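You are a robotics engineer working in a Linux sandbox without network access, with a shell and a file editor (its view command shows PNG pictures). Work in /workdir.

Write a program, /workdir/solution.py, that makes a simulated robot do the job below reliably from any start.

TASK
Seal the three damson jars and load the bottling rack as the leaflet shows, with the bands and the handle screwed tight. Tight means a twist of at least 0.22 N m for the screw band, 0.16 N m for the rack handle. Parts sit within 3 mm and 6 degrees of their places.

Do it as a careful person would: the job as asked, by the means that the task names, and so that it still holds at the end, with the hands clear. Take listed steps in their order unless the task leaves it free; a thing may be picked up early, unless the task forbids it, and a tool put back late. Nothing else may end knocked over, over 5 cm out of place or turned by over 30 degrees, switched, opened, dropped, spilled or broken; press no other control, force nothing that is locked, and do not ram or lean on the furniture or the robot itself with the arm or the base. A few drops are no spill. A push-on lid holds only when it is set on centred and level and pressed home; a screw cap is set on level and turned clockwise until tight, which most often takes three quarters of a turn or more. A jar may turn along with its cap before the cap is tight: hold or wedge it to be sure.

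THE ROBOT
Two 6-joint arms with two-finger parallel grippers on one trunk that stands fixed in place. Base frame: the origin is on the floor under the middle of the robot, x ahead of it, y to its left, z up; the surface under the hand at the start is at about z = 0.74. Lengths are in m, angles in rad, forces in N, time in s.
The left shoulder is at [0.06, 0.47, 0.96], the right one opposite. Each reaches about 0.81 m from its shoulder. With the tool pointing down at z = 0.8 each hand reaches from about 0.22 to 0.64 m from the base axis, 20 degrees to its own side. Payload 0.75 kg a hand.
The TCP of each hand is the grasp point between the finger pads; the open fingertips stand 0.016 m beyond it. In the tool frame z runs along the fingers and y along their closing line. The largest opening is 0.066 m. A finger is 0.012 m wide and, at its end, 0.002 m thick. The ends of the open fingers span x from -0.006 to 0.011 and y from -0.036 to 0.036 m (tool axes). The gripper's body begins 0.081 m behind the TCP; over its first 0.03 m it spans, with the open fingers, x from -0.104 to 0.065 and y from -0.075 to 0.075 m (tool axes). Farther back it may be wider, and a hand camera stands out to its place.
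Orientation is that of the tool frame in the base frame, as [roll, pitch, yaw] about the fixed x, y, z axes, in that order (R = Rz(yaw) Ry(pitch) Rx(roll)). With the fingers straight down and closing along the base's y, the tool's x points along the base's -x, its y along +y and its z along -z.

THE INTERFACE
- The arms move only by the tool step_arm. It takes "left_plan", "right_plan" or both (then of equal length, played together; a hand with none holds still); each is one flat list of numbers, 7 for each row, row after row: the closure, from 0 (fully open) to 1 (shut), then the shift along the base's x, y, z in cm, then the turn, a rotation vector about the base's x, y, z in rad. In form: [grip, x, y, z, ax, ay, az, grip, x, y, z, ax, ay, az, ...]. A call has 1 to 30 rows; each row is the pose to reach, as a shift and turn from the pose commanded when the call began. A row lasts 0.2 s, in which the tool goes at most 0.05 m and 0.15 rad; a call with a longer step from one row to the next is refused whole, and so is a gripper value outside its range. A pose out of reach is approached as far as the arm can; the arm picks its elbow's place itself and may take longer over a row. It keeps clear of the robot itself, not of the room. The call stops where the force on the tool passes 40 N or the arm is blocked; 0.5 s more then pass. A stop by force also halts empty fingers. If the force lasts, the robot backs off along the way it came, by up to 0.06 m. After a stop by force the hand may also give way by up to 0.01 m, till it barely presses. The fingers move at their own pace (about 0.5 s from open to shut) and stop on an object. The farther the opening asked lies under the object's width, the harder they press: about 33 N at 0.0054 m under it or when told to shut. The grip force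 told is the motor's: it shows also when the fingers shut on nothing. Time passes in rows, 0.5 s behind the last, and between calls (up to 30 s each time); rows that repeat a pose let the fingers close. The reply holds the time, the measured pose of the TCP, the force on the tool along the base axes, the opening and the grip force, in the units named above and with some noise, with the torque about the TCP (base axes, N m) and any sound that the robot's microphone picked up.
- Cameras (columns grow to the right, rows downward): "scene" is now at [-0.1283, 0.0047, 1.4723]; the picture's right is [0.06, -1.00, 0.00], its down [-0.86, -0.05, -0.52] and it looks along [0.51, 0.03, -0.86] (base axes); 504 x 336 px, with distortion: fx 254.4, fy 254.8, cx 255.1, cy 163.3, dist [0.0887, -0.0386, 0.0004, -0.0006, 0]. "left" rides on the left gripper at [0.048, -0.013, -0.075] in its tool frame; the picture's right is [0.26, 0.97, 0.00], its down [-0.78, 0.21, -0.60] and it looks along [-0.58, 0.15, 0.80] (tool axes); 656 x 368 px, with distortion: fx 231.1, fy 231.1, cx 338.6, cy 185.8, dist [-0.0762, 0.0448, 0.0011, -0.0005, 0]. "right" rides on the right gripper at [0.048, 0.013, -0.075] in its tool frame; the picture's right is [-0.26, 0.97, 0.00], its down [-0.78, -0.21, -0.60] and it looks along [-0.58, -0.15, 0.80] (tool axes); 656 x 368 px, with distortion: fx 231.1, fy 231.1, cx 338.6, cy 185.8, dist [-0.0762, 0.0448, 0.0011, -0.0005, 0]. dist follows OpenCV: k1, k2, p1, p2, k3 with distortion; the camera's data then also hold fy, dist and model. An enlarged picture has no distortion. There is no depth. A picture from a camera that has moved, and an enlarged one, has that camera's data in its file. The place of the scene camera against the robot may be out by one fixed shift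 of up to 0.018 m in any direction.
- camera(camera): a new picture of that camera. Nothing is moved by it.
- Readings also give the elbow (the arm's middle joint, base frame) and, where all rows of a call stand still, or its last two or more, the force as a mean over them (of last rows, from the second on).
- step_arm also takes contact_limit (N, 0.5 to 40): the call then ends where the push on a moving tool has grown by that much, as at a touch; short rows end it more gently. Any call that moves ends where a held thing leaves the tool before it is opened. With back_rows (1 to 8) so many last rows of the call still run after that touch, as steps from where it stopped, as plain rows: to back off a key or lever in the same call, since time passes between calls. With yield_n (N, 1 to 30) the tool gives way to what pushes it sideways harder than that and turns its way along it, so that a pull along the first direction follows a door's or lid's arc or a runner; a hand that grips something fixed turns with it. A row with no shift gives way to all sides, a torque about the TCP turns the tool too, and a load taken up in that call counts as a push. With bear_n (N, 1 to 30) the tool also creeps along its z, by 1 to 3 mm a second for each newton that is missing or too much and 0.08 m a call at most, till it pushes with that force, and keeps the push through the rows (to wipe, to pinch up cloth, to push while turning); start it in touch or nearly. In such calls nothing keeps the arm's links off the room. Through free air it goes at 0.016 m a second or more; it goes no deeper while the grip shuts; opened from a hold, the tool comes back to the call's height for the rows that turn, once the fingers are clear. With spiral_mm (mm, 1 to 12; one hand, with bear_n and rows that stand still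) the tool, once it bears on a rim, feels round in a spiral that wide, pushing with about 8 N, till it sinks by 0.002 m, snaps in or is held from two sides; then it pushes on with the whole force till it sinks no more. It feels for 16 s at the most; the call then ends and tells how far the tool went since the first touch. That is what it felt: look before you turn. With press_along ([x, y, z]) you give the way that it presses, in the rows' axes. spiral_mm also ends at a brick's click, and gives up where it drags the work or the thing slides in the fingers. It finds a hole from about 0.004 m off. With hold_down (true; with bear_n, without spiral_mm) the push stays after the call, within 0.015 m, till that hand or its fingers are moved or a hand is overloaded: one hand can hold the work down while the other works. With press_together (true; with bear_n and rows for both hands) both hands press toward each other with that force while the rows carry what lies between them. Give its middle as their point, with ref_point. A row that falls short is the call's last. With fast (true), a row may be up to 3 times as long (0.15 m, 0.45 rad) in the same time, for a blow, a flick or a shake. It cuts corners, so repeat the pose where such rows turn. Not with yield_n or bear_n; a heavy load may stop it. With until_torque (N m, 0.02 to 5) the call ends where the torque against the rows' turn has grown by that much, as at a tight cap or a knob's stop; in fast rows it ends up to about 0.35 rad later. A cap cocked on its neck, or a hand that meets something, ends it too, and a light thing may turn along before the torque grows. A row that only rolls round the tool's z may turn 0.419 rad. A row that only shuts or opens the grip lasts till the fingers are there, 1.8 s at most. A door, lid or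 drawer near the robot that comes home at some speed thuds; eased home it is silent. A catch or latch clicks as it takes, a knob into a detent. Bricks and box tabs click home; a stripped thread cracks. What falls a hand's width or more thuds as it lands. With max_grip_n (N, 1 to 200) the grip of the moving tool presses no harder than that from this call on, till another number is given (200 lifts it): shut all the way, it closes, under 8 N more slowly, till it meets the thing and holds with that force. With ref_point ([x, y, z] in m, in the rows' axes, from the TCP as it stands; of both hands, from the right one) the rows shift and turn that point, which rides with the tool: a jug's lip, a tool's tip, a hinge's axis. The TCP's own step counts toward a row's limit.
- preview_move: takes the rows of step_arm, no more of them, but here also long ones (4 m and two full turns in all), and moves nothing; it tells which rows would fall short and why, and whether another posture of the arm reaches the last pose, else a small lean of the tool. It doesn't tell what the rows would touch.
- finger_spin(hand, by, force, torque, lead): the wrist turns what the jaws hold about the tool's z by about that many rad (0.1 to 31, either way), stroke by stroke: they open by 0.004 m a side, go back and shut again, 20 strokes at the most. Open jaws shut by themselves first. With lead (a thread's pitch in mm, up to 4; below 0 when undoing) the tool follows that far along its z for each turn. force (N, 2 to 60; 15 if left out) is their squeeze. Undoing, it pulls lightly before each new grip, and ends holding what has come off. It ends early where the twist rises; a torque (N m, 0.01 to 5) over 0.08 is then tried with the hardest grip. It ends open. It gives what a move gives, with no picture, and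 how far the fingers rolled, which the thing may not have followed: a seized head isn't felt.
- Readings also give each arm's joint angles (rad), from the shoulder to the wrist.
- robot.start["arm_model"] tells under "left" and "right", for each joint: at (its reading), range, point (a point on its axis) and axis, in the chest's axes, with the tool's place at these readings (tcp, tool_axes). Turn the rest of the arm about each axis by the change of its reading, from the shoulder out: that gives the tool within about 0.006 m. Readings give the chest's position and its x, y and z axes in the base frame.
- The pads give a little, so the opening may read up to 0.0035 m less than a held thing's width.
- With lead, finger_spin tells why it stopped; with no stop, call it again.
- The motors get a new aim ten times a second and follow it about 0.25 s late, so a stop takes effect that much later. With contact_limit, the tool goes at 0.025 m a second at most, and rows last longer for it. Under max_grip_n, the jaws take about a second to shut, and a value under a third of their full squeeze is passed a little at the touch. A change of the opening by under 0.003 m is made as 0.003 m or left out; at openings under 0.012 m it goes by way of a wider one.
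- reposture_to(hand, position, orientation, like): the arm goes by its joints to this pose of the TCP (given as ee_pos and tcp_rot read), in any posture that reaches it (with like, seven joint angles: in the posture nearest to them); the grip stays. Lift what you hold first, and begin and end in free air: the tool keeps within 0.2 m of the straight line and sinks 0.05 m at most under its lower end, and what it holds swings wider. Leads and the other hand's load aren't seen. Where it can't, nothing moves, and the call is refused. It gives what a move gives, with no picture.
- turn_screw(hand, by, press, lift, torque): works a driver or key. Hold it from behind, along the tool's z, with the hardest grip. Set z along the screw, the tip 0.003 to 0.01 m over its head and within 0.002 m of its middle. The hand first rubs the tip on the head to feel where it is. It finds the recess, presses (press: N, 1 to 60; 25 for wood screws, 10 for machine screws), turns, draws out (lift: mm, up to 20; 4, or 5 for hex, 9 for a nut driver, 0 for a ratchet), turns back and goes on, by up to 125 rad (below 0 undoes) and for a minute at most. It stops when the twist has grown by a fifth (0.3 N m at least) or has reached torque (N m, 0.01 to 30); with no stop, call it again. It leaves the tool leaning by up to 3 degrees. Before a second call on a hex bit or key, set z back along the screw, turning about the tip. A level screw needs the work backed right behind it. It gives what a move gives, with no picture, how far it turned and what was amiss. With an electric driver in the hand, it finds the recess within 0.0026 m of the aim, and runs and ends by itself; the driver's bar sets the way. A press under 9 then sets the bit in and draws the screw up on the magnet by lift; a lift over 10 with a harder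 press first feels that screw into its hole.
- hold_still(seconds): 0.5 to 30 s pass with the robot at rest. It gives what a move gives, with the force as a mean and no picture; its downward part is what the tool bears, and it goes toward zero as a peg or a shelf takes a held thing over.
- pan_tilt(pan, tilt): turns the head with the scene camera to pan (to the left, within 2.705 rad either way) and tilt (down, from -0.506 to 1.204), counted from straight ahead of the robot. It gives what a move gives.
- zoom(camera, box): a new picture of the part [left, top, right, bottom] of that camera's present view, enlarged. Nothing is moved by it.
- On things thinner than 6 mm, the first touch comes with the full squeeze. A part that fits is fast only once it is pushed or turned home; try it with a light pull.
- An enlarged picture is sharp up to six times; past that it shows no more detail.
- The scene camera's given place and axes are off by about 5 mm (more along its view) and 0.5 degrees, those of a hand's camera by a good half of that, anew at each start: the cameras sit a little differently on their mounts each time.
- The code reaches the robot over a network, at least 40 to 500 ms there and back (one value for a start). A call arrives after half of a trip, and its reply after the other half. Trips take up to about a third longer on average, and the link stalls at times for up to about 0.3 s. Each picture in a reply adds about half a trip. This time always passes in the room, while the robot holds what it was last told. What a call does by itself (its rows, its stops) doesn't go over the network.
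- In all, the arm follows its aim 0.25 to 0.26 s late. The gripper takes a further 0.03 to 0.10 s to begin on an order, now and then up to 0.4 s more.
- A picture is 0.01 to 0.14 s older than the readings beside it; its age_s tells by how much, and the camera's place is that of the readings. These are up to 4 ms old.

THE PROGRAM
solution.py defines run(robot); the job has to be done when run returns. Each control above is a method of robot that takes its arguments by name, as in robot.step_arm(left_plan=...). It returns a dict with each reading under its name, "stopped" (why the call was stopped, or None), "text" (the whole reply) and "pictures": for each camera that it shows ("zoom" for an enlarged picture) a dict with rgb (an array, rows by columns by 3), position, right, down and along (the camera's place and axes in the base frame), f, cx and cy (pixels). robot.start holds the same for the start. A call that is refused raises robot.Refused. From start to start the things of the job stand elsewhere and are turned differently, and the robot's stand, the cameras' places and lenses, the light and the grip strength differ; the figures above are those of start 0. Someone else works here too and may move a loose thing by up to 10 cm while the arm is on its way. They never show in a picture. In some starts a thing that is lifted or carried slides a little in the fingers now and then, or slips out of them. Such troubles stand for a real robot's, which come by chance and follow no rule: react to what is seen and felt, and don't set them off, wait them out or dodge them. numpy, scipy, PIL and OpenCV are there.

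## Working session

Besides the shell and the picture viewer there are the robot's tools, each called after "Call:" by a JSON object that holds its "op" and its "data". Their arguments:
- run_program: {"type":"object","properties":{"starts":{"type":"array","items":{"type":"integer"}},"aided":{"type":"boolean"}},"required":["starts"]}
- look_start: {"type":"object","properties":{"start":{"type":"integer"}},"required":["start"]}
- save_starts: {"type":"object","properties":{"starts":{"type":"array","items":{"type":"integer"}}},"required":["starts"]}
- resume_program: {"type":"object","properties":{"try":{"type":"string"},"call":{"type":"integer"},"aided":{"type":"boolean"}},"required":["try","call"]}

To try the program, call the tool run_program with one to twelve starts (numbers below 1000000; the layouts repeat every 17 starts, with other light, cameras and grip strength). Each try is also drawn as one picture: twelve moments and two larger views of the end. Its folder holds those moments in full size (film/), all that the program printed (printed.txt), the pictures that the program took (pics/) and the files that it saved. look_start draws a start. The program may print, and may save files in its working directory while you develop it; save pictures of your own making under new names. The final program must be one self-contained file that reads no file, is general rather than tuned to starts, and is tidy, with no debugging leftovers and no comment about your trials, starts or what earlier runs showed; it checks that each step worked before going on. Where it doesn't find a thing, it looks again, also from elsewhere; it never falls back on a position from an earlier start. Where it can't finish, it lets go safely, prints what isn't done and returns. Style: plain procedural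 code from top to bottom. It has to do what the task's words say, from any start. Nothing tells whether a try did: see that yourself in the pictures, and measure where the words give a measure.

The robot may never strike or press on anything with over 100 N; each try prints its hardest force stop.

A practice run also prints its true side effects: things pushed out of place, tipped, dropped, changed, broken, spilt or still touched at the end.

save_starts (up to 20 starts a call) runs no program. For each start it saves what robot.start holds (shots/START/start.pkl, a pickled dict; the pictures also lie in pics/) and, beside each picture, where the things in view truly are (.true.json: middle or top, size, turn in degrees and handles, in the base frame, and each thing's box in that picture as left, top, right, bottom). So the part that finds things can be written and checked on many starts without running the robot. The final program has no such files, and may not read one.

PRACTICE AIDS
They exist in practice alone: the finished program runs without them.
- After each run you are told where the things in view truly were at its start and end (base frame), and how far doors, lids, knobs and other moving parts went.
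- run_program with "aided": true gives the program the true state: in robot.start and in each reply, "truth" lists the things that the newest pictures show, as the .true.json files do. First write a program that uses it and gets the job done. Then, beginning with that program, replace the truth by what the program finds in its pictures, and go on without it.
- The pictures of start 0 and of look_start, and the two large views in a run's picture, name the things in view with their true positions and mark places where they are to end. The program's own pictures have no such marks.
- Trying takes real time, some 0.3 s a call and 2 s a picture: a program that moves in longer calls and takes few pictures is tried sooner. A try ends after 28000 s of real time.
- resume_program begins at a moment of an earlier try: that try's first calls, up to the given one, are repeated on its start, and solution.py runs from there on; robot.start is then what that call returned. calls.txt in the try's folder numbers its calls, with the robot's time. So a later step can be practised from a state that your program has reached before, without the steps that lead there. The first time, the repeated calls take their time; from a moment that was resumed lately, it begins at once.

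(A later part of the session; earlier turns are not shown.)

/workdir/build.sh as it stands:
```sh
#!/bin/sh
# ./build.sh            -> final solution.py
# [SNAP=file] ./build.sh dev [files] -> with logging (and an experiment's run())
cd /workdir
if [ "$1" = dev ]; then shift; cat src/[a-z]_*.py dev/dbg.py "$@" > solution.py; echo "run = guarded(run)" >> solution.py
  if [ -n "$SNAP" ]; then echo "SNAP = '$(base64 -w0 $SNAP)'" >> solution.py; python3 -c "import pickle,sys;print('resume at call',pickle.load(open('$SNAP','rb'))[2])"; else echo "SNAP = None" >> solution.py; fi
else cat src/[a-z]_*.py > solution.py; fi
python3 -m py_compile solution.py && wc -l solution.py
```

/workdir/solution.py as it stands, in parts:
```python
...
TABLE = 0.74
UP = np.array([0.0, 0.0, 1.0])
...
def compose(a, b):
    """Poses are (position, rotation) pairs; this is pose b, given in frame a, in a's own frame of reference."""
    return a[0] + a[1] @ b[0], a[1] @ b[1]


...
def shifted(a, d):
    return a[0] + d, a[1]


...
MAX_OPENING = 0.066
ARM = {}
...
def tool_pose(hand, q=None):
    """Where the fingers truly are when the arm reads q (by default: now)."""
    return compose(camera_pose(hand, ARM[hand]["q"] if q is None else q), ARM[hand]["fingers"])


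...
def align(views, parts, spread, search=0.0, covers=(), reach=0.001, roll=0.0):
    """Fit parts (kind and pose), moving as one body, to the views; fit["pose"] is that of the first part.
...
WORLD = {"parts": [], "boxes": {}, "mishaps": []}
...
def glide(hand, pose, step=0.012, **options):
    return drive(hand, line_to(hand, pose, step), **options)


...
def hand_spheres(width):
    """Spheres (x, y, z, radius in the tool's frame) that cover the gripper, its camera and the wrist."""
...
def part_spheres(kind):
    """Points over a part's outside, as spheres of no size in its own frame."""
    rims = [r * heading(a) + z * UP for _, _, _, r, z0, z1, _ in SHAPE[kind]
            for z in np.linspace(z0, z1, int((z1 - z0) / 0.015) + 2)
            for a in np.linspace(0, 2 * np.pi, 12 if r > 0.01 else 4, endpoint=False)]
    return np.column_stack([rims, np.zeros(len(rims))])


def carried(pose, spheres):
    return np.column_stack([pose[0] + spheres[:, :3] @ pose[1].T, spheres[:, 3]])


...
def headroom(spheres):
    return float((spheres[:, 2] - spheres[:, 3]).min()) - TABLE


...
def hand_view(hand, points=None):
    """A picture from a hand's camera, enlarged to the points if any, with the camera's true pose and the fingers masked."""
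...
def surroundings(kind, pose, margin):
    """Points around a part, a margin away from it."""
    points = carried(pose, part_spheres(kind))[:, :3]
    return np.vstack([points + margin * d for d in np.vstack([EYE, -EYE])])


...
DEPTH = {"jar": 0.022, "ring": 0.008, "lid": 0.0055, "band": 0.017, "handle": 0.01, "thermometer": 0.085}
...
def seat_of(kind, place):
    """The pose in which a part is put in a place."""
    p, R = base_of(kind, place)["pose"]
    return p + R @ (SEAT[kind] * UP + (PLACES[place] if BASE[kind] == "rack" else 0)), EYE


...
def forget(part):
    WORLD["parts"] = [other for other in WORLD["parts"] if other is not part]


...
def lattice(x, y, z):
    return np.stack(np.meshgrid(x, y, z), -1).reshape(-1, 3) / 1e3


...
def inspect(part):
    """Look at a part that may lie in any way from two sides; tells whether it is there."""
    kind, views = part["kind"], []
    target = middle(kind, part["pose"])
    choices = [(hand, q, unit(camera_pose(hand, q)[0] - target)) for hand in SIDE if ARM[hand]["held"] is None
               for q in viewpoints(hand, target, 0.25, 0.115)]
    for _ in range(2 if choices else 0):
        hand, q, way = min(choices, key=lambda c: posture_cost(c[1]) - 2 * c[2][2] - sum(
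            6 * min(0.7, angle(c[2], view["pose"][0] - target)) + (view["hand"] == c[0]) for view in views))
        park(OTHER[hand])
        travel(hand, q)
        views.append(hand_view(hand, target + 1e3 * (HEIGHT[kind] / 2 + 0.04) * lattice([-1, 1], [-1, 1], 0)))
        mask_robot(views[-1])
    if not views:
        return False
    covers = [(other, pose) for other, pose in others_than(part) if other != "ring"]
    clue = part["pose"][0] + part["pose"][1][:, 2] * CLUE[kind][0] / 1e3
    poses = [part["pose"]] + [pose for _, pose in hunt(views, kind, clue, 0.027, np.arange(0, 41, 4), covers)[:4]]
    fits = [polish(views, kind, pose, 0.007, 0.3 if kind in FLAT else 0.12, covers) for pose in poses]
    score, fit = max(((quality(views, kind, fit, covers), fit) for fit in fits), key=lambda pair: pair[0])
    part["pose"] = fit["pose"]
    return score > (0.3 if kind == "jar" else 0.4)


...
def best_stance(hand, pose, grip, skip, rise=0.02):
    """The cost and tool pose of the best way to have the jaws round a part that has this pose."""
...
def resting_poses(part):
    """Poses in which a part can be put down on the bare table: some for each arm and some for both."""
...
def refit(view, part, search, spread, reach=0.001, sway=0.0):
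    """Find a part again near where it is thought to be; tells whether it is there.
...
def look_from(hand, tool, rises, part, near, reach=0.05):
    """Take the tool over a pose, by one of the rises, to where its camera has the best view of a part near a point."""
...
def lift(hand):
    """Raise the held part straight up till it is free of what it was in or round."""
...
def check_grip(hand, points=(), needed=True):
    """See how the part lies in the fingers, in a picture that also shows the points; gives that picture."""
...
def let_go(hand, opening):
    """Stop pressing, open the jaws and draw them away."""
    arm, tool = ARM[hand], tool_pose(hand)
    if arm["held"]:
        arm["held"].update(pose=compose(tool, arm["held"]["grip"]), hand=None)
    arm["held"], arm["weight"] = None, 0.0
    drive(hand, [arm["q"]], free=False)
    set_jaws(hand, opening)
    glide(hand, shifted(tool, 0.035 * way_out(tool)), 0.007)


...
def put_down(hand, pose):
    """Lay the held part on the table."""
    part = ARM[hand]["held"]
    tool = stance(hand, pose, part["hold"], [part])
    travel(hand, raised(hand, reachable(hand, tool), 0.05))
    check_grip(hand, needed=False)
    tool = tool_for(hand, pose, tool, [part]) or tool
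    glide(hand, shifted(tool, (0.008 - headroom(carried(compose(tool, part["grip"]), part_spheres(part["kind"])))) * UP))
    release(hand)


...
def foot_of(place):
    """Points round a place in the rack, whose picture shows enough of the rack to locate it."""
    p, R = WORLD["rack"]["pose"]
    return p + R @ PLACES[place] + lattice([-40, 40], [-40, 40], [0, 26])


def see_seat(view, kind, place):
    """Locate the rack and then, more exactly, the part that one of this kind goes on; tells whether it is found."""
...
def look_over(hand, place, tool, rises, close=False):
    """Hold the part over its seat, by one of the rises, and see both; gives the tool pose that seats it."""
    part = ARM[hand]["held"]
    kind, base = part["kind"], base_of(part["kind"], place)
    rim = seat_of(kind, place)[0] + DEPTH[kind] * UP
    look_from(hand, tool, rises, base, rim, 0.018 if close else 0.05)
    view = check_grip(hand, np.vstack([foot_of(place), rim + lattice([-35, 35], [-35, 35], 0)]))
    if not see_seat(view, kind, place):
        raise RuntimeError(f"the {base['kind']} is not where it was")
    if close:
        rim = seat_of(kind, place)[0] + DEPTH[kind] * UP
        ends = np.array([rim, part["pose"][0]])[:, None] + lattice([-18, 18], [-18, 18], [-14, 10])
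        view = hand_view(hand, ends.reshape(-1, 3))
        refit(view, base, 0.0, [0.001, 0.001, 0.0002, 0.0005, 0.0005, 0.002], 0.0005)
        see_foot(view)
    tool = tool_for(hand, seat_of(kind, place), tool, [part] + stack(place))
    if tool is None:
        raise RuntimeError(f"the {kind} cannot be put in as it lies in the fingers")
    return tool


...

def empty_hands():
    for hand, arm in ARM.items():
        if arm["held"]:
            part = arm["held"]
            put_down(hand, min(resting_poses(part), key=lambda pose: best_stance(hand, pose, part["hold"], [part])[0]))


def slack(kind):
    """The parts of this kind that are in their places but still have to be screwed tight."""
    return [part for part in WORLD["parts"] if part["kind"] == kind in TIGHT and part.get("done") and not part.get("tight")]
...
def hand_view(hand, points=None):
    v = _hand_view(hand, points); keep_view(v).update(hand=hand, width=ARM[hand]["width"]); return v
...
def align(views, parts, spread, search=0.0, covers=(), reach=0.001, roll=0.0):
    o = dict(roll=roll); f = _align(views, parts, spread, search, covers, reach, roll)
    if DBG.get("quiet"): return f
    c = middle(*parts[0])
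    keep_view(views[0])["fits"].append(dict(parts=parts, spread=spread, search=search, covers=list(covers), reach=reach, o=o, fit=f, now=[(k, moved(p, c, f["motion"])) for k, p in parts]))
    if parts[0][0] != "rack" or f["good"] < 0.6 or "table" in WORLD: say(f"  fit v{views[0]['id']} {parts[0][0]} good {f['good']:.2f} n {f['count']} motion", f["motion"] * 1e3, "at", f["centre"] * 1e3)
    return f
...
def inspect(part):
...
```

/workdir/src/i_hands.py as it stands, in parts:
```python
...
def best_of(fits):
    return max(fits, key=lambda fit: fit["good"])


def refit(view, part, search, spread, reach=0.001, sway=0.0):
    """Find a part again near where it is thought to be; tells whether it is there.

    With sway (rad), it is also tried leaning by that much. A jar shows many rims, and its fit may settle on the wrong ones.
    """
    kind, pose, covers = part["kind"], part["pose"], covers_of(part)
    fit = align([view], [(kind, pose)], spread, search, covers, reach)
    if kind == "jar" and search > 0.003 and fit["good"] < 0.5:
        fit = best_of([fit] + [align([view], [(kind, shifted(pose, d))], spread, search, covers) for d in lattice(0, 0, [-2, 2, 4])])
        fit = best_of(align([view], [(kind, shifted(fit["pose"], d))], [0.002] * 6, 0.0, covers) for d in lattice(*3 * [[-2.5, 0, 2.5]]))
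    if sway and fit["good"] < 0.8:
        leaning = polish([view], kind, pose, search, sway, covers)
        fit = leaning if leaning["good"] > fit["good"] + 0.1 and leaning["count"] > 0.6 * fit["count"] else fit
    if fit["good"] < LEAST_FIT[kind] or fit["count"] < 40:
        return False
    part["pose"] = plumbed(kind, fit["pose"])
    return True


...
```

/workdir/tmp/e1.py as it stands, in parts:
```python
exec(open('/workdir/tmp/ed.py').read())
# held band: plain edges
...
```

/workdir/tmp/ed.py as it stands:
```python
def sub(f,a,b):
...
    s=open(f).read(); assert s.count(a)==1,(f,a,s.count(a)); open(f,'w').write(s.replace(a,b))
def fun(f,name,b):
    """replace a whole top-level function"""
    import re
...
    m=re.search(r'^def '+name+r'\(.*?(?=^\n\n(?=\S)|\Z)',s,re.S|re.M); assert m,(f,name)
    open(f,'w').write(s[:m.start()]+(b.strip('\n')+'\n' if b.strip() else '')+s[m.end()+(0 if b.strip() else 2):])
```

```bash
cd /workdir && cat tmp/ed.py && cat dev/dbg.py
```

```text
def sub(f,a,b):
    f='/workdir/'+(f if '/' in f else 'src/'+f.replace('.py','')+'.py')
    s=open(f).read(); assert s.count(a)==1,(f,a,s.count(a)); open(f,'w').write(s.replace(a,b))
def fun(f,name,b):
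    """replace a whole top-level function"""
    import re
    f='/workdir/'+(f if '/' in f else 'src/'+f.replace('.py','')+'.py'); s=open(f).read()
    m=re.search(r'^def '+name+r'\(.*?(?=^\n\n(?=\S)|\Z)',s,re.S|re.M); assert m,(f,name)
    open(f,'w').write(s[:m.start()]+(b.strip('\n')+'\n' if b.strip() else '')+s[m.end()+(0 if b.strip() else 2):])


# ======== DEV ONLY ========
import pickle, time, traceback, os
np.set_printoptions(precision=1, suppress=True, linewidth=200)
DBG = {"n": 0, "calls": 0, "log": [], "views": [], "truth": None, "t0": time.time(), "fits": 0, "last": {}}
_print = print
def say(*a):
    with open("debug.txt", "a") as f: _print(f"[{DBG['calls']}]", *a, file=f)
def print(*a):
    import sys
    if sys.exc_info()[0]: say("TRACE", sys.exc_info()[0].__name__, [f"{t.name}:{t.lineno}" for t in traceback.extract_tb(sys.exc_info()[2]) if t.name != "g"])
    say("PRINT", *a); _print(f"[{DBG['calls']}]", *[str(x)[:150] for x in a], flush=True)
_order = order
def order(name, **k):
    r = _order(name, **k); DBG["calls"] += 1; DBG["last"] = r
    if r.get("truth") is not None:
        new = r["truth"]; DBG["truth"] = new + [t for t in DBG["truth"] or [] if not any(t["name"] == u["name"] and norm(np.subtract(t["centre"], u["centre"])) < 0.04 for u in new)][:40]; DBG["truth_now"] = new
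        for t in r["truth"]: DBG.setdefault("all", {})[t["name"], tuple(np.round(t["centre"], 2))] = t
    DBG["log"].append(dict(n=DBG["calls"], name=name, args=k, r={a: b for a, b in r.items() if a not in ("pictures", "text", "truth")},
                           arm={h: {a: np.copy(ARM[h].get(a)) for a in ("q", "aim", "sag", "band")} for h in ARM}))
    if r.get("stopped"): say("STOPPED", name, r["stopped"])
    for key in r:
        if "sound" in key or "reach" in key or "heard" in key: say("REPLY", key, r[key])
    return r
def keep_view(view):
    if "id" not in view:
        view["id"] = len(DBG["views"])
        DBG["views"].append(dict({k: view[k] for k in ("pose", "fx", "fy", "cx", "cy", "dist", "q", "tool") if k in view}, id=view["id"], call=DBG["calls"], truth=DBG.get("truth_now"), fits=[],
                                 jpg=cv2.imencode(".jpg", view["rgb"][..., ::-1], [1, 96, cv2.IMWRITE_JPEG_SAMPLING_FACTOR, 0x111111])[1], mask=np.packbits(view["mask"]), shape=view["mask"].shape))
    return DBG["views"][view["id"]]
_hand_view = hand_view
def hand_view(hand, points=None):
    v = _hand_view(hand, points); keep_view(v).update(hand=hand, width=ARM[hand]["width"]); return v
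_align = align
def align(views, parts, spread, search=0.0, covers=(), reach=0.001, roll=0.0):
    o = dict(roll=roll); f = _align(views, parts, spread, search, covers, reach, roll)
    if DBG.get("quiet"): return f
    c = middle(*parts[0])
    keep_view(views[0])["fits"].append(dict(parts=parts, spread=spread, search=search, covers=list(covers), reach=reach, o=o, fit=f, now=[(k, moved(p, c, f["motion"])) for k, p in parts]))
    if parts[0][0] != "rack" or f["good"] < 0.6 or "table" in WORLD: say(f"  fit v{views[0]['id']} {parts[0][0]} good {f['good']:.2f} n {f['count']} motion", f["motion"] * 1e3, "at", f["centre"] * 1e3)
    return f
_solve = solve_errors
def solve_errors(s):
    r = _solve(s)
    if len(s) % 7 == 0: say("  solve", r, WORLD["rack"]["pose"][0] * 1e3)
    return r
NAMES = {"bottling rack": "rack", "damson jar": "jar", "rubber ring": "ring", "glass lid": "lid", "screw band": "band", "rack handle": "handle", "bottling thermometer": "thermometer"}
def truth_near(kind, p):
    T = [t for t in DBG["truth"] or [] if NAMES.get(t["name"]) == kind]
    if not T: return None
    t = min(T, key=lambda t: norm(np.array(t["centre"]) - p)); return (np.array(t["centre"]) * 1e3).round(1).tolist(), t["yaw"], t["tilt"]
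def finish():
    if "lens" in ARM.get("left", {}): snap("end")
    pickle.dump(dict(log=DBG["log"], views=DBG["views"], arm={h: {k: v for k, v in a.items() if k != "lens"} for h, a in ARM.items()}, world={k: v for k, v in WORLD.items() if k != "robot"}, extra=DBG.get("extra"), all=DBG.get("all")), open("log.pkl", "wb"))
    print("done", "".join(p["kind"][0].upper() if p.get("tight") else p["kind"][0] for p in WORLD["parts"][1:] if p.get("done")), "t", DBG["last"].get("t"), "real", round(time.time() - DBG["t0"]), "cpu", round(time.process_time()), "pictures", len(DBG["views"]))
def snap(name):
    arm = {h: dict(a, lens={k: (np.zeros(v.shape[:2] + (0,)) if k == "rgb" else v) for k, v in a["lens"].items() if k in ("rgb", "mask", "pose", "fx", "fy", "cx", "cy", "dist")}) for h, a in ARM.items()}
    pickle.dump((arm, {k: v for k, v in WORLD.items() if k != "robot"}, DBG["calls"]), open(f"snap_{name}.pkl", "wb")); say("snap", name)
def restore(robot):
    import base64
    arm, world, DBG["calls"] = pickle.loads(base64.b64decode(SNAP)); ARM.update(arm); WORLD.update(world, robot=robot); WORLD.setdefault("mishaps", []); take_readings(robot.start)
def guarded(f):
    def run(robot):
        try: f(robot)
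        except Exception as e: print("CRASH", repr(e), [f"{t.name}:{t.lineno}" for t in traceback.extract_tb(e.__traceback__)[-5:]])
        finish()
    return run

def quietly(f):
    def g(*a, **k):
        q = DBG.get("quiet"); DBG["quiet"] = True
        try: return f(*a, **k)
        finally: DBG["quiet"] = q
    return g
_candidates = quietly(candidates)
def candidates(view, kind):
    F = _candidates(view, kind); d = keep_view(view); seen = []
    for f in F:
        if all(norm(f["centre"] - g["centre"]) > 0.025 for g in seen) and len(seen) < COUNT.get(kind, 1) + 1: seen.append(f)
    d["fits"] += [dict(parts=[(kind, f["pose"])], now=[(kind, f["pose"])], covers=[], fit=f) for f in seen]
    say(f"  cand v{d['id']} {kind}", " ".join(f"{f['quality']:.2f}@{(f['centre'] * 1e3).round().astype(int).tolist()}" for f in seen)); return F
_inspect = inspect; _quality = quality
def inspect(part):
    best = []
    def q(views, kind, fit, covers): best.append((_quality(views, kind, fit, covers), len(best), fit, views, covers)); return best[-1][0]
    globals()["quality"] = q
    try: ok = quietly(_inspect)(part)
    finally: globals()["quality"] = _quality
    if best:
        s, _, f, views, covers = max(best)
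        for v in views: keep_view(v)["fits"].append(dict(parts=[(part["kind"], f["pose"])], now=[(part["kind"], f["pose"])], covers=covers, fit=f))
        say(f"  inspect v{views[0]['id']} {part['kind']} {ok}", [round(float(b[0]), 2) for b in best], show(part))
    return ok
def show(part):
    k = part["kind"]; m = middle(k, part["pose"]); t = truth_near(k, m - WORLD.get("d", 0))
    return f"{k} {(m * 1e3).round().astype(int).tolist()} tilt {np.degrees(angle(part['pose'][1][:, 2], UP)):.0f}" + (f" err {((m - WORLD.get('d', 0)) * 1e3 - t[0]).round(1).tolist()} t{t[2]}" if t else "")
_bearings = get_bearings
def get_bearings():
    _bearings(); t = truth_near("rack", np.zeros(3))
    if t: WORLD["d"] = np.r_[WORLD["rack"]["pose"][0][:2] - np.array(t[0][:2]) / 1e3, 0]
    say("bearings", WORLD.get("d", np.zeros(3)) * 1e3, "head", (compose(WORLD["head error"], WORLD["rack"]["pose"])[0] - WORLD["rack"]["pose"][0]) * 1e3, turn_of(WORLD["head error"][1]) * 1e3)

def wrap(name, before=None, after=None):
    f = globals()[name]
    def g(*a, **k):
        if before: before(*a, **k)
        r = f(*a, **k)
        if after: after(r, *a, **k)
        return r
    globals()[name] = g
def mark(*a, **k): DBG["snaps"] = DBG.get("snaps", 0) + 1; snap(f"{DBG['calls']}")
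def truth_of(kind, p):
    T = [t for t in DBG.get("truth_now") or [] if NAMES.get(t["name"]) == kind and norm(np.array(t["centre"]) - p) < 0.06]
    t = min(T, key=lambda t: norm(np.array(t["centre"]) - p)) if T else None
    return f"{kind}:{(np.array(t['centre']) * 1e3).round().astype(int).tolist()} y{t['yaw']:.0f} t{t['tilt']}" if t else ""
def truths(part): return truth_of(part["kind"], middle(part["kind"], part["pose"])) + " " + (truth_of("jar", part["pose"][0] - 0.04 * UP) if part["kind"] in FLAT else "")
wrap("next_move", mark, lambda r, kind: say("PLAN", show(r[0]), r[1][0], "lean", round(np.degrees(grips(r[0]["kind"])[r[1][1]]["lean"])), "w", grips(r[0]["kind"])[r[1][1]]["width"], "->", r[2] if isinstance(r[2], int) else (r[2][0] * 1e3, r[2][1][:, 2])))
wrap("grasp", None, lambda r, hand, part, grip, tool, force: say("gripped", show(part), "width", ARM[hand]["width"], "force", DBG["last"][hand + "_grasp_force"], "off", (r[0] + r[1] @ grip["pad"] - compose(facing(part["pose"], grip, r), (grip["pad"], EYE))[0]) * 1e3, "moved", (tool_pose(hand)[0] - r[0]) * 1e3))
wrap("height_over", None, lambda r, hand, seat: say("  over", (compose(tool_pose(hand), ARM[hand]["held"]["grip"])[0] - seat[0]) * 1e3))
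wrap("settle", None, lambda r, hand, pose, point, slack, *a: slack[0] < 0.001 and say("  settled %.1f" % r, (compose(tool_pose(hand), (point, EYE))[0] - compose(pose, (point, EYE))[0]) * 1e3))
wrap("sits", None, lambda r, hand, part, place: say("SITS", r, part["kind"], (part["pose"][0] - seat_of(part["kind"], place)[0]) * 1e3, "tilt %.1f" % np.degrees(angle(part["pose"][1][:, 2], UP)), truths(part)))
wrap("twist", None, lambda r, reply, hand, axis: say("  twist %.2f" % r, "roll lag %.0f" % ((ARM[hand]["aim"] - ARM[hand]["q"])[5] * 1e3), "z %.1f" % (tool_pose(hand)[0][2] * 1e3), "w", ARM[hand]["width"], *[truth_of(k, tool_pose(hand)[0] - dz * UP) for k, dz in (("band", 0), ("jar", .05), ("handle", .05), ("rack", .11))]))
wrap("strokes", mark, lambda r, part: say("STROKE", r[0][0], round(np.degrees(r[0][1]["lean"])), round(np.degrees(STROKE_STEP * (len(r[0][2]) - 1)))))
wrap("wrench_stance", None, lambda r, part: say("WRENCH", r[0], round(np.degrees(r[1]["lean"])), "toward %.2f" % (r[3] * rz(-0.3) @ r[2][1][:, 1] @ ((WORLD["rack"]["pose"][0] - part["pose"][0]) * [1, 1, 0]) / 0.0662)))
wrap("shows", None, lambda r, view, kind, place: say("SHOWS", r, kind, place, "v", view.get("id")))
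wrap("gone", None, lambda r, view, part: r and say("GONE", show(part)))
wrap("close_in", None, lambda r, *a: r > 2.5 and say("  closed in %.1f" % r))
wrap("run_down", None, lambda r, part, most: say("RAN", round(np.degrees(r[0])), r[1]))
wrap("tighten", None, lambda r, part: say("TIGHT", r))
wrap("draw_in", lambda hand: ARM[hand]["weight"] > 1 and say("  load %.1f" % (1e3 * shoulder_load(hand, ARM[hand]["q"], ARM[hand]["weight"]))), lambda r, hand: r and say("DRAWN IN", tool_pose(hand)[0] * 1e3, truth_of("jar", tool_pose(hand)[0] - 0.06 * UP)))
wrap("centre_ring", lambda *a: (mark(), say("CENTRE RING")))
wrap("survey", lambda wary: say("SURVEY", wary), lambda r, wary: say("surveyed, missing", {k: missing(k) for k in COUNT if missing(k)}))
wrap("search_table", None, lambda r, wary: say("searched, missing", {k: missing(k) for k in COUNT if missing(k)}))
if os.path.exists("debug.txt"): os.remove("debug.txt")
```

```bash
cd /workdir && cat > tmp/e9.py <<'EOF'
exec(open('/workdir/tmp/ed.py').read())
sub('j_steps', '''    rim = seat_of(kind, place)[0] + DEPTH[kind] * UP
    look_from(hand, tool, rises, base, rim, 0.018 if close else 0.05)
    view = check_grip(hand, np.vstack([foot_of(place), rim + lattice([-35, 35], [-35, 35], 0)]))
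    if not see_seat(view, kind, place):
        raise RuntimeError(f"the {base['kind']} is not where it was")
''', '''    rim, foot = seat_of(kind, place)[0] + DEPTH[kind] * UP, foot_of(place)
    for look in ((rises, base, rim, 0.018 if close else 0.05), (rises + 0.04, WORLD["rack"], foot.mean(0), 0.1)):
        look_from(hand, tool, *look)
        view = check_grip(hand, np.vstack([foot, rim + lattice([-35, 35], [-35, 35], 0)]))
        if see_seat(view, kind, place):
            break
    else:
        raise RuntimeError(f"the {base['kind']} is not where it was")
''')
fun('i_hands', 'release', '''
def way_down(hand, tool):
    """How far the tool can sink till the held part meets the table or the gripper's body comes close to it."""
    part, body = ARM[hand]["held"], hand_spheres(MAX_OPENING)
    return min(headroom(carried(compose(tool, part["grip"]), part_spheres(part["kind"]))),
               headroom(carried(tool, body[body[:, 3] > 0])) - 0.003)


def release(hand):
    """Lower the held part the last bit on to the table, let go and see how it has come to rest."""
    part, tool = ARM[hand]["held"], tool_pose(hand)
    glide(hand, shifted(tool, -(way_down(hand, tool) + 0.001) * UP), 0.002, free=False)
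    let_go(hand, part["hold"]["opening"])
    view = hand_view(hand, surroundings(part["kind"], part["pose"], 0.02))
    if not refit(view, part, 0.006, [0.005] * 3 + [0.08] * 3) and not inspect(part):
        forget(part)
        raise RuntimeError(f"the {part['kind']} has not stayed where it was put")
''')
sub('i_hands', '''    glide(hand, shifted(tool, (0.008 - headroom(carried(compose(tool, part["grip"]), part_spheres(part["kind"])))) * UP))
''', '''    glide(hand, shifted(tool, (0.008 - way_down(hand, tool)) * UP))
''')
sub('i_hands', '''        if arm["held"]:
            lift(hand)
        elif tool_pose(hand)[0][2] < TABLE + 0.2:
''', '''        height = tool_pose(hand)[0][2] - TABLE
        if arm["held"] and height < 0.26:
            lift(hand)
        elif height < 0.2:
''')
fun('k_main', 'empty_hands', '''
def empty_hands():
    """Put down what the hands hold; where a grip leaves no room for that, the part is let go just over the table."""
    for hand, arm in ARM.items():
        part = arm["held"]
        if part:
            poses = [(shifted(pose, z * UP), 1e3 * z) for pose in resting_poses(part) for z in (0.0, 0.012, 0.024)]
            put_down(hand, min(poses, key=lambda pair: best_stance(hand, pair[0], part["hold"], [part])[0] + pair[1])[0])
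''')
sub('g_find', '''return score > (0.3 if kind == "jar" else 0.4)''', '''return score > (0.3 if kind in ("jar", "band") else 0.4)''')
sub('i_hands', '''        fit = best_of([fit] + [align([view], [(kind, shifted(pose, d))], spread, search, covers) for d in lattice(0, 0, [-2, 2, 4])])
        fit = best_of(align([view], [(kind, shifted(fit["pose"], d))], [0.002] * 6, 0.0, covers) for d in lattice(*3 * [[-2.5, 0, 2.5]]))
''', '''        starts = [shifted(pose, d) for d in lattice(0, 0, [-2, 2, 4])]
        fit = best_of([fit] + [align([view], [(kind, start)], spread, search, covers) for start in starts])
        starts = [shifted(fit["pose"], d) for d in lattice(*3 * [[-2.5, 0, 2.5]])]
        fit = best_of(align([view], [(kind, start)], [0.002] * 6, 0.0, covers) for start in starts)
''')
EOF
python3 tmp/e9.py && ./build.sh dev && mkdir -p bak/08 && cp -r src dev solution.py bak/08/ && awk 'length>130' src/*.py | wc -l
df -h /workdir | tail -1; du -sh runs
```

```text
2542 solution.py
0
/dev/vda        252G  2.6G   79G   4% /
942M	runs
```

Call:
{"op": "run_program", "data": {"starts": [138,139,150,145,155,156,162,167], "aided": true}}

```text
start 138: the program ran to its end; ended at 1976 s after 974 calls; force stops 0; side effects: none; picture: runs/039_start138/film.png
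truly, at the start (base frame, m): bottling rack middle [0.42, 0.093, 0.757], turned 69.0 degrees; damson jar middle [0.42, 0.501, 0.786], turned -88.0 degrees; rubber ring middle [0.498, -0.141, 0.759], turned -90.0 degrees; glass lid middle [0.403, -0.407, 0.745], turned -18.0 degrees; damson jar middle [0.613, 0.006, 0.786], turned 137.0 degrees; rubber ring middle [0.498, -0.226, 0.759], turned -90.0 degrees; glass lid middle [0.356, -0.185, 0.745], turned 112.0 degrees; damson jar middle [0.402, 0.323, 0.786], turned 2.0 degrees; rubber ring middle [0.498, -0.311, 0.759], turned -90.0 degrees; glass lid middle [0.69, -0.333, 0.745], turned 59.0 degrees; bottling thermometer middle [0.403, -0.117, 0.789], turned 177.0 degrees; screw band middle [0.326, 0.439, 0.751], turned -93.0 degrees; screw band middle [0.669, 0.386, 0.751], turned -111.0 degrees; screw band middle [0.542, 0.313, 0.751], turned -23.0 degrees; rack handle middle [0.431, -0.152, 0.756], turned -28.0 degrees; ring rest middle [0.498, -0.226, 0.749], turned -90.0 degrees
truly, at the end (base frame, m): bottling rack middle [0.417, 0.15, 0.757], turned 69.0 degrees; damson jar middle [0.468, 0.191, 0.79], turned 62.0 degrees; rubber ring middle [0.355, 0.173, 0.829], turned 71.0 degrees; glass lid middle [0.355, 0.173, 0.836], turned -62.0 degrees; damson jar middle [0.427, 0.086, 0.79], turned -137.0 degrees; rubber ring middle [0.427, 0.086, 0.829], turned -177.0 degrees; glass lid middle [0.468, 0.191, 0.836], turned -118.0 degrees; damson jar middle [0.355, 0.173, 0.79], turned 150.0 degrees; rubber ring middle [0.467, 0.191, 0.829], turned 149.0 degrees; glass lid middle [0.426, 0.086, 0.836], turned -64.0 degrees; bottling thermometer middle [0.417, 0.151, 0.859], turned 65.0 degrees; screw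 band middle [0.355, 0.173, 0.831], turned -68.0 degrees; screw band middle [0.427, 0.086, 0.831], turned -91.0 degrees; screw band middle [0.468, 0.191, 0.831], turned 28.0 degrees; rack handle middle [0.417, 0.15, 0.828], turned 77.0 degrees; ring rest middle [0.499, -0.227, 0.749], turned -91.0 degrees
[149] Trying again: the rack is not where it was.
[974] done jjjHBBBlllrrrt t 1975.7 real 2765 cpu 183 pictures 150

start 139: the program ran to its end; ended at 2441 s after 1117 calls; force stops 0; side effects: none; picture: runs/039_start139/film.png
truly, at the start (base frame, m): bottling rack middle [0.497, 0.093, 0.757], turned -91.0 degrees; damson jar middle [0.426, 0.261, 0.786], turned 64.0 degrees; rubber ring middle [0.499, -0.113, 0.759], turned -81.0 degrees; glass lid middle [0.414, -0.112, 0.745], turned -163.0 degrees; damson jar middle [0.616, 0.269, 0.786], turned 88.0 degrees; rubber ring middle [0.513, -0.197, 0.759], turned -81.0 degrees; glass lid middle [0.372, -0.206, 0.745], turned 165.0 degrees; damson jar middle [0.541, 0.559, 0.786], turned -156.0 degrees; rubber ring middle [0.525, -0.283, 0.759], turned -86.0 degrees; glass lid middle [0.359, -0.293, 0.745], turned -27.0 degrees; bottling thermometer middle [0.556, 0.085, 0.793], turned -138.0 degrees; screw band middle [0.394, 0.515, 0.751], turned 92.0 degrees; screw band middle [0.695, 0.484, 0.751], turned 11.0 degrees; screw band middle [0.373, 0.393, 0.751], turned -65.0 degrees; rack handle middle [0.438, -0.334, 0.756], turned 19.0 degrees; ring rest middle [0.513, -0.197, 0.749], turned -81.0 degrees
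truly, at the end (base frame, m): bottling rack middle [0.489, 0.098, 0.757], turned -93.0 degrees; damson jar middle [0.459, 0.155, 0.79], turned -146.0 degrees; glass lid middle [0.555, 0.093, 0.836], turned 44.0 degrees; damson jar middle [0.554, 0.093, 0.79], turned -100.0 degrees; glass lid middle [0.459, 0.155, 0.836], turned -77.0 degrees; damson jar middle [0.454, 0.043, 0.79], turned 13.0 degrees; glass lid middle [0.453, 0.044, 0.836], turned 36.0 degrees; bottling thermometer middle [0.489, 0.097, 0.859], turned 16.0 degrees; screw band middle [0.459, 0.155, 0.831], turned 87.0 degrees; screw band middle [0.454, 0.043, 0.831], turned 43.0 degrees; screw band middle [0.554, 0.093, 0.831], turned 91.0 degrees; rack handle middle [0.489, 0.098, 0.828], turned -119.0 degrees
[182] Trying again: the jar is not where it was.
[388] Trying again: the lid cannot be put in as it lies in the fingers.
[429] Trying again: the lid cannot be put in as it lies in the fingers.
[1117] done jjHBBBlllrrrtj t 2440.8 real 3374 cpu 159 pictures 165

start 150: the program ran to its end; ended at 2470 s after 1384 calls; force stops 1, the hardest at 40 N; side effects: none; picture: runs/039_start150/film.png
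truly, at the start (base frame, m): bottling rack middle [0.466, 0.039, 0.757], turned -83.0 degrees; damson jar middle [0.312, 0.31, 0.786], turned -163.0 degrees; rubber ring middle [0.511, -0.185, 0.767], turned -85.0 degrees; glass lid middle [0.322, -0.19, 0.745], turned -115.0 degrees; damson jar middle [0.632, 0.32, 0.786], turned 24.0 degrees; rubber ring middle [0.462, -0.274, 0.759], turned -93.0 degrees; glass lid middle [0.575, -0.37, 0.745], turned 40.0 degrees; damson jar middle [0.462, 0.231, 0.786], turned 89.0 degrees; rubber ring middle [0.458, -0.359, 0.759], turned -93.0 degrees; glass lid middle [0.337, -0.322, 0.745], turned -119.0 degrees; bottling thermometer middle [0.533, -0.189, 0.789], turned 29.0 degrees; screw band middle [0.504, 0.53, 0.751], turned -128.0 degrees; screw band middle [0.398, 0.427, 0.751], turned -173.0 degrees; screw band middle [0.648, 0.063, 0.751], turned 153.0 degrees; rack handle middle [0.316, -0.296, 0.756], turned -69.0 degrees; ring rest middle [0.462, -0.274, 0.749], turned -93.0 degrees
truly, at the end (base frame, m): bottling rack middle [0.464, 0.039, 0.757], turned -82.0 degrees; damson jar middle [0.529, 0.048, 0.79], turned 56.0 degrees; glass lid middle [0.529, 0.049, 0.836], turned -44.0 degrees; damson jar middle [0.44, -0.021, 0.79], turned 157.0 degrees; glass lid middle [0.439, -0.022, 0.836], turned -116.0 degrees; damson jar middle [0.424, 0.091, 0.79], turned -137.0 degrees; glass lid middle [0.424, 0.092, 0.836], turned -10.0 degrees; bottling thermometer middle [0.464, 0.04, 0.859], turned -3.0 degrees; screw band middle [0.424, 0.091, 0.831], turned -116.0 degrees; screw band middle [0.44, -0.021, 0.831], turned -16.0 degrees; screw band middle [0.529, 0.048, 0.831], turned -8.0 degrees; rack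 handle middle [0.464, 0.039, 0.828], turned 143.0 degrees; ring rest middle [0.462, -0.274, 0.749], turned -93.0 degrees
[430] Trying again: the left arm was stopped: stopped in row 4 (left hand): the force on the tool passed its limit at 40 N (the readings are from after the 
[877] Trying again: the handle is not where it was.
[1384] done jjjBBBlllrrrtH t 2469.8 real 3479 cpu 204 pictures 194

start 145: the program ran to its end; ended at 2020 s after 1055 calls; force stops 0; side effects: none; picture: runs/039_start145/film.png
truly, at the start (base frame, m): bottling rack middle [0.449, 0.02, 0.757], turned -91.0 degrees; damson jar middle [0.553, 0.204, 0.786], turned -48.0 degrees; rubber ring middle [0.482, -0.229, 0.759], turned -88.0 degrees; glass lid middle [0.302, -0.362, 0.745], turned 124.0 degrees; damson jar middle [0.438, 0.334, 0.786], turned -65.0 degrees; rubber ring middle [0.484, -0.314, 0.759], turned -88.0 degrees; glass lid middle [0.724, -0.266, 0.745], turned -39.0 degrees; damson jar middle [0.351, 0.179, 0.786], turned -90.0 degrees; rubber ring middle [0.513, -0.385, 0.765], turned -77.0 degrees; glass lid middle [0.328, -0.246, 0.745], turned 34.0 degrees; bottling thermometer middle [0.436, -0.407, 0.793], turned 43.0 degrees; screw band middle [0.56, 0.339, 0.751], turned 72.0 degrees; screw band middle [0.491, 0.477, 0.751], turned -109.0 degrees; screw band middle [0.44, 0.187, 0.751], turned -121.0 degrees; rack handle middle [0.559, -0.397, 0.756], turned -155.0 degrees; ring rest middle [0.484, -0.314, 0.749], turned -88.0 degrees
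truly, at the end (base frame, m): bottling rack middle [0.447, 0.022, 0.757], turned -91.0 degrees; damson jar middle [0.512, 0.02, 0.79], turned 150.0 degrees; rubber ring middle [0.513, 0.02, 0.829], turned -164.0 degrees; glass lid middle [0.413, -0.035, 0.836], turned -174.0 degrees; damson jar middle [0.412, -0.035, 0.79], turned 147.0 degrees; rubber ring middle [0.413, -0.035, 0.829], turned 64.0 degrees; glass lid middle [0.416, 0.079, 0.836], turned -179.0 degrees; damson jar middle [0.416, 0.08, 0.79], turned 102.0 degrees; rubber ring middle [0.416, 0.079, 0.829], turned -60.0 degrees; glass lid middle [0.513, 0.02, 0.836], turned 98.0 degrees; bottling thermometer middle [0.447, 0.022, 0.859], turned -180.0 degrees; screw band middle [0.412, -0.035, 0.831], turned 142.0 degrees; screw band middle [0.512, 0.02, 0.831], turned 11.0 degrees; screw band middle [0.416, 0.08, 0.831], turned -38.0 degrees; rack handle middle [0.447, 0.022, 0.828], turned -160.0 degrees; ring rest middle [0.484, -0.314, 0.749], turned -88.0 degrees
[1055] done jjjHBBBlllrrrt t 2020.2 real 2844 cpu 160 pictures 161

start 155: the program ran to its end; ended at 2723 s after 1514 calls; force stops 0; side effects: none; picture: runs/039_start155/film.png
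truly, at the start (base frame, m): bottling rack middle [0.42, 0.093, 0.757], turned 69.0 degrees; damson jar middle [0.42, 0.501, 0.786], turned -88.0 degrees; rubber ring middle [0.498, -0.141, 0.759], turned -90.0 degrees; glass lid middle [0.403, -0.407, 0.745], turned -18.0 degrees; damson jar middle [0.613, 0.006, 0.786], turned 137.0 degrees; rubber ring middle [0.498, -0.226, 0.759], turned -90.0 degrees; glass lid middle [0.356, -0.185, 0.745], turned 112.0 degrees; damson jar middle [0.402, 0.323, 0.786], turned 2.0 degrees; rubber ring middle [0.498, -0.311, 0.759], turned -90.0 degrees; glass lid middle [0.69, -0.333, 0.745], turned 59.0 degrees; bottling thermometer middle [0.403, -0.117, 0.789], turned 177.0 degrees; screw band middle [0.326, 0.439, 0.751], turned -93.0 degrees; screw band middle [0.669, 0.386, 0.751], turned -111.0 degrees; screw band middle [0.542, 0.313, 0.751], turned -23.0 degrees; rack handle middle [0.431, -0.152, 0.756], turned -28.0 degrees; ring rest middle [0.498, -0.226, 0.749], turned -90.0 degrees
truly, at the end (base frame, m): bottling rack middle [0.419, 0.094, 0.757], turned 69.0 degrees; damson jar middle [0.357, 0.118, 0.79], turned -1.0 degrees; rubber ring middle [0.471, 0.135, 0.829], turned 58.0 degrees; glass lid middle [0.471, 0.135, 0.836], turned 69.0 degrees; damson jar middle [0.429, 0.029, 0.79], turned -73.0 degrees; rubber ring middle [0.429, 0.029, 0.829], turned 65.0 degrees; glass lid middle [0.429, 0.029, 0.836], turned -7.0 degrees; damson jar middle [0.471, 0.135, 0.79], turned -167.0 degrees; rubber ring middle [0.356, 0.118, 0.829], turned 157.0 degrees; glass lid middle [0.356, 0.118, 0.836], turned -97.0 degrees; bottling thermometer middle [0.419, 0.095, 0.859], turned 94.0 degrees; screw band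 middle [0.471, 0.135, 0.831], turned 50.0 degrees; screw band middle [0.429, 0.029, 0.831], turned -74.0 degrees; screw band middle [0.357, 0.118, 0.831], turned -15.0 degrees; rack handle middle [0.419, 0.094, 0.828], turned -162.0 degrees; ring rest middle [0.498, -0.226, 0.749], turned -90.0 degrees
[437] Trying again: the lid cannot be put in as it lies in the fingers.
[495] Trying again: the lid cannot be put in as it lies in the fingers.
[1458] Trying again: the thermometer does not go into its place.
[1514] done jjjHBBBlllrrrt t 2722.5 real 3965 cpu 209 pictures 220

start 156: the program ran to its end; ended at 2558 s after 1404 calls; force stops 0; side effects: none; picture: runs/039_start156/film.png
truly, at the start (base frame, m): bottling rack middle [0.497, 0.093, 0.757], turned -91.0 degrees; damson jar middle [0.426, 0.261, 0.786], turned 64.0 degrees; rubber ring middle [0.499, -0.113, 0.759], turned -81.0 degrees; glass lid middle [0.414, -0.112, 0.745], turned -163.0 degrees; damson jar middle [0.616, 0.269, 0.786], turned 88.0 degrees; rubber ring middle [0.513, -0.197, 0.759], turned -81.0 degrees; glass lid middle [0.372, -0.206, 0.745], turned 165.0 degrees; damson jar middle [0.541, 0.559, 0.786], turned -156.0 degrees; rubber ring middle [0.525, -0.283, 0.759], turned -86.0 degrees; glass lid middle [0.359, -0.293, 0.745], turned -27.0 degrees; bottling thermometer middle [0.556, 0.085, 0.793], turned -138.0 degrees; screw band middle [0.394, 0.515, 0.751], turned 92.0 degrees; screw band middle [0.695, 0.484, 0.751], turned 11.0 degrees; screw band middle [0.373, 0.393, 0.751], turned -65.0 degrees; rack handle middle [0.438, -0.334, 0.756], turned 19.0 degrees; ring rest middle [0.513, -0.197, 0.749], turned -81.0 degrees
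truly, at the end (base frame, m): bottling rack middle [0.496, 0.095, 0.757], turned -91.0 degrees; damson jar middle [0.561, 0.092, 0.79], turned -31.0 degrees; rubber ring middle [0.462, 0.039, 0.829], turned -152.0 degrees; glass lid middle [0.561, 0.092, 0.836], turned 43.0 degrees; damson jar middle [0.462, 0.04, 0.79], turned 41.0 degrees; rubber ring middle [0.561, 0.093, 0.829], turned 83.0 degrees; glass lid middle [0.464, 0.152, 0.836], turned 54.0 degrees; damson jar middle [0.464, 0.153, 0.79], turned -32.0 degrees; rubber ring middle [0.464, 0.153, 0.829], turned 170.0 degrees; glass lid middle [0.462, 0.039, 0.836], turned 162.0 degrees; bottling thermometer middle [0.496, 0.095, 0.859], turned -6.0 degrees; screw band middle [0.464, 0.153, 0.831], turned 122.0 degrees; screw band middle [0.561, 0.092, 0.831], turned 65.0 degrees; screw band middle [0.462, 0.04, 0.831], turned -136.0 degrees; rack handle middle [0.496, 0.095, 0.828], turned -115.0 degrees
[126] Trying again: the jar is not where it was.
[449] Trying again: the lid cannot be put in as it lies in the fingers.
[502] Trying again: the lid cannot be put in as it lies in the fingers.
[1404] done jjHBBBlllrrrtj t 2558.2 real 3597 cpu 193 pictures 193

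start 162: the program ran to its end; ended at 2218 s after 1197 calls; force stops 0; side effects: none; picture: runs/039_start162/film.png
truly, at the start (base frame, m): bottling rack middle [0.449, 0.02, 0.757], turned -91.0 degrees; damson jar middle [0.553, 0.204, 0.786], turned -48.0 degrees; rubber ring middle [0.482, -0.229, 0.759], turned -88.0 degrees; glass lid middle [0.302, -0.362, 0.745], turned 124.0 degrees; damson jar middle [0.438, 0.334, 0.786], turned -65.0 degrees; rubber ring middle [0.484, -0.314, 0.759], turned -88.0 degrees; glass lid middle [0.724, -0.266, 0.745], turned -39.0 degrees; damson jar middle [0.351, 0.179, 0.786], turned -90.0 degrees; rubber ring middle [0.513, -0.385, 0.765], turned -77.0 degrees; glass lid middle [0.328, -0.246, 0.745], turned 34.0 degrees; bottling thermometer middle [0.436, -0.407, 0.793], turned 43.0 degrees; screw band middle [0.56, 0.339, 0.751], turned 72.0 degrees; screw band middle [0.491, 0.477, 0.751], turned -109.0 degrees; screw band middle [0.44, 0.187, 0.751], turned -121.0 degrees; rack handle middle [0.559, -0.397, 0.756], turned -155.0 degrees; ring rest middle [0.484, -0.314, 0.749], turned -88.0 degrees
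truly, at the end (base frame, m): bottling rack middle [0.449, 0.019, 0.757], turned -91.0 degrees; damson jar middle [0.515, 0.017, 0.79], turned -165.0 degrees; rubber ring middle [0.515, 0.018, 0.829], turned 66.0 degrees; glass lid middle [0.416, -0.039, 0.836], turned -169.0 degrees; damson jar middle [0.417, -0.039, 0.79], turned 153.0 degrees; glass lid middle [0.515, 0.018, 0.836], turned -157.0 degrees; damson jar middle [0.418, 0.076, 0.79], turned 102.0 degrees; glass lid middle [0.419, 0.076, 0.836], turned 121.0 degrees; bottling thermometer middle [0.449, 0.019, 0.859], turned -179.0 degrees; screw band middle [0.417, -0.039, 0.831], turned 130.0 degrees; screw band middle [0.515, 0.017, 0.831], turned 41.0 degrees; screw band middle [0.418, 0.076, 0.831], turned -35.0 degrees; rack handle middle [0.449, 0.019, 0.828], turned -164.0 degrees; ring rest middle [0.484, -0.314, 0.749], turned -88.0 degrees
[1197] done jjjHBBlllrrrtB t 2218.2 real 3168 cpu 164 pictures 178

start 167: the program ran to its end; ended at 1858 s after 961 calls; force stops 0; side effects: none; picture: runs/039_start167/film.png
truly, at the start (base frame, m): bottling rack middle [0.466, 0.039, 0.757], turned -83.0 degrees; damson jar middle [0.312, 0.31, 0.786], turned -163.0 degrees; rubber ring middle [0.511, -0.185, 0.767], turned -85.0 degrees; glass lid middle [0.322, -0.189, 0.745], turned -115.0 degrees; damson jar middle [0.632, 0.32, 0.786], turned 24.0 degrees; rubber ring middle [0.462, -0.274, 0.759], turned -93.0 degrees; glass lid middle [0.575, -0.37, 0.745], turned 40.0 degrees; damson jar middle [0.462, 0.231, 0.786], turned 89.0 degrees; rubber ring middle [0.458, -0.358, 0.759], turned -93.0 degrees; glass lid middle [0.337, -0.322, 0.745], turned -119.0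 degrees; bottling thermometer middle [0.533, -0.189, 0.789], turned 29.0 degrees; screw band middle [0.504, 0.53, 0.751], turned -128.0 degrees; screw band middle [0.397, 0.427, 0.751], turned -173.0 degrees; screw band middle [0.648, 0.063, 0.751], turned 153.0 degrees; rack handle middle [0.316, -0.296, 0.756], turned -69.0 degrees; ring rest middle [0.462, -0.274, 0.749], turned -93.0 degrees
truly, at the end (base frame, m): bottling rack middle [0.466, 0.039, 0.757], turned -83.0 degrees; damson jar middle [0.532, 0.046, 0.79], turned 95.0 degrees; rubber ring middle [0.511, -0.185, 0.767], turned -85.0 degrees; glass lid middle [0.322, -0.189, 0.745], turned -115.0 degrees; damson jar middle [0.441, -0.021, 0.79], turned -17.0 degrees; rubber ring middle [0.425, 0.092, 0.829], turned 21.0 degrees; glass lid middle [0.575, -0.37, 0.745], turned 40.0 degrees; damson jar middle [0.425, 0.092, 0.79], turned 57.0 degrees; rubber ring middle [0.441, -0.021, 0.829], turned 29.0 degrees; glass lid middle [0.337, -0.322, 0.745], turned -119.0 degrees; bottling thermometer middle [0.533, -0.189, 0.789], turned 29.0 degrees; screw band middle [0.504, 0.53, 0.751], turned -128.0 degrees; screw band middle [0.397, 0.427, 0.751], turned -173.0 degrees; screw band middle [0.648, 0.063, 0.751], turned 153.0 degrees; rack handle middle [0.316, -0.296, 0.756], turned -69.0 degrees; ring rest middle [0.462, -0.274, 0.749], turned -93.0 degrees
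[143] Trying again: the jar is not where it was.
[392] Trying again: no ring is found.
[453] Trying again: no ring is found.
[508] Trying again: no ring is found.
[567] Trying again: no ring is found.
[622] Trying again: no ring is found.
[677] Trying again: no ring is found.
[732] Trying again: no ring is found.
[787] Trying again: no ring is found.
[846] Trying again: no ring is found.
[901] Trying again: no ring is found.
[960] Giving up: no ring is found. Not done: ring, lid, band, handle, thermometer.
[961] done jjrrj t 1857.9 real 1606 cpu 280 pictures 281
```

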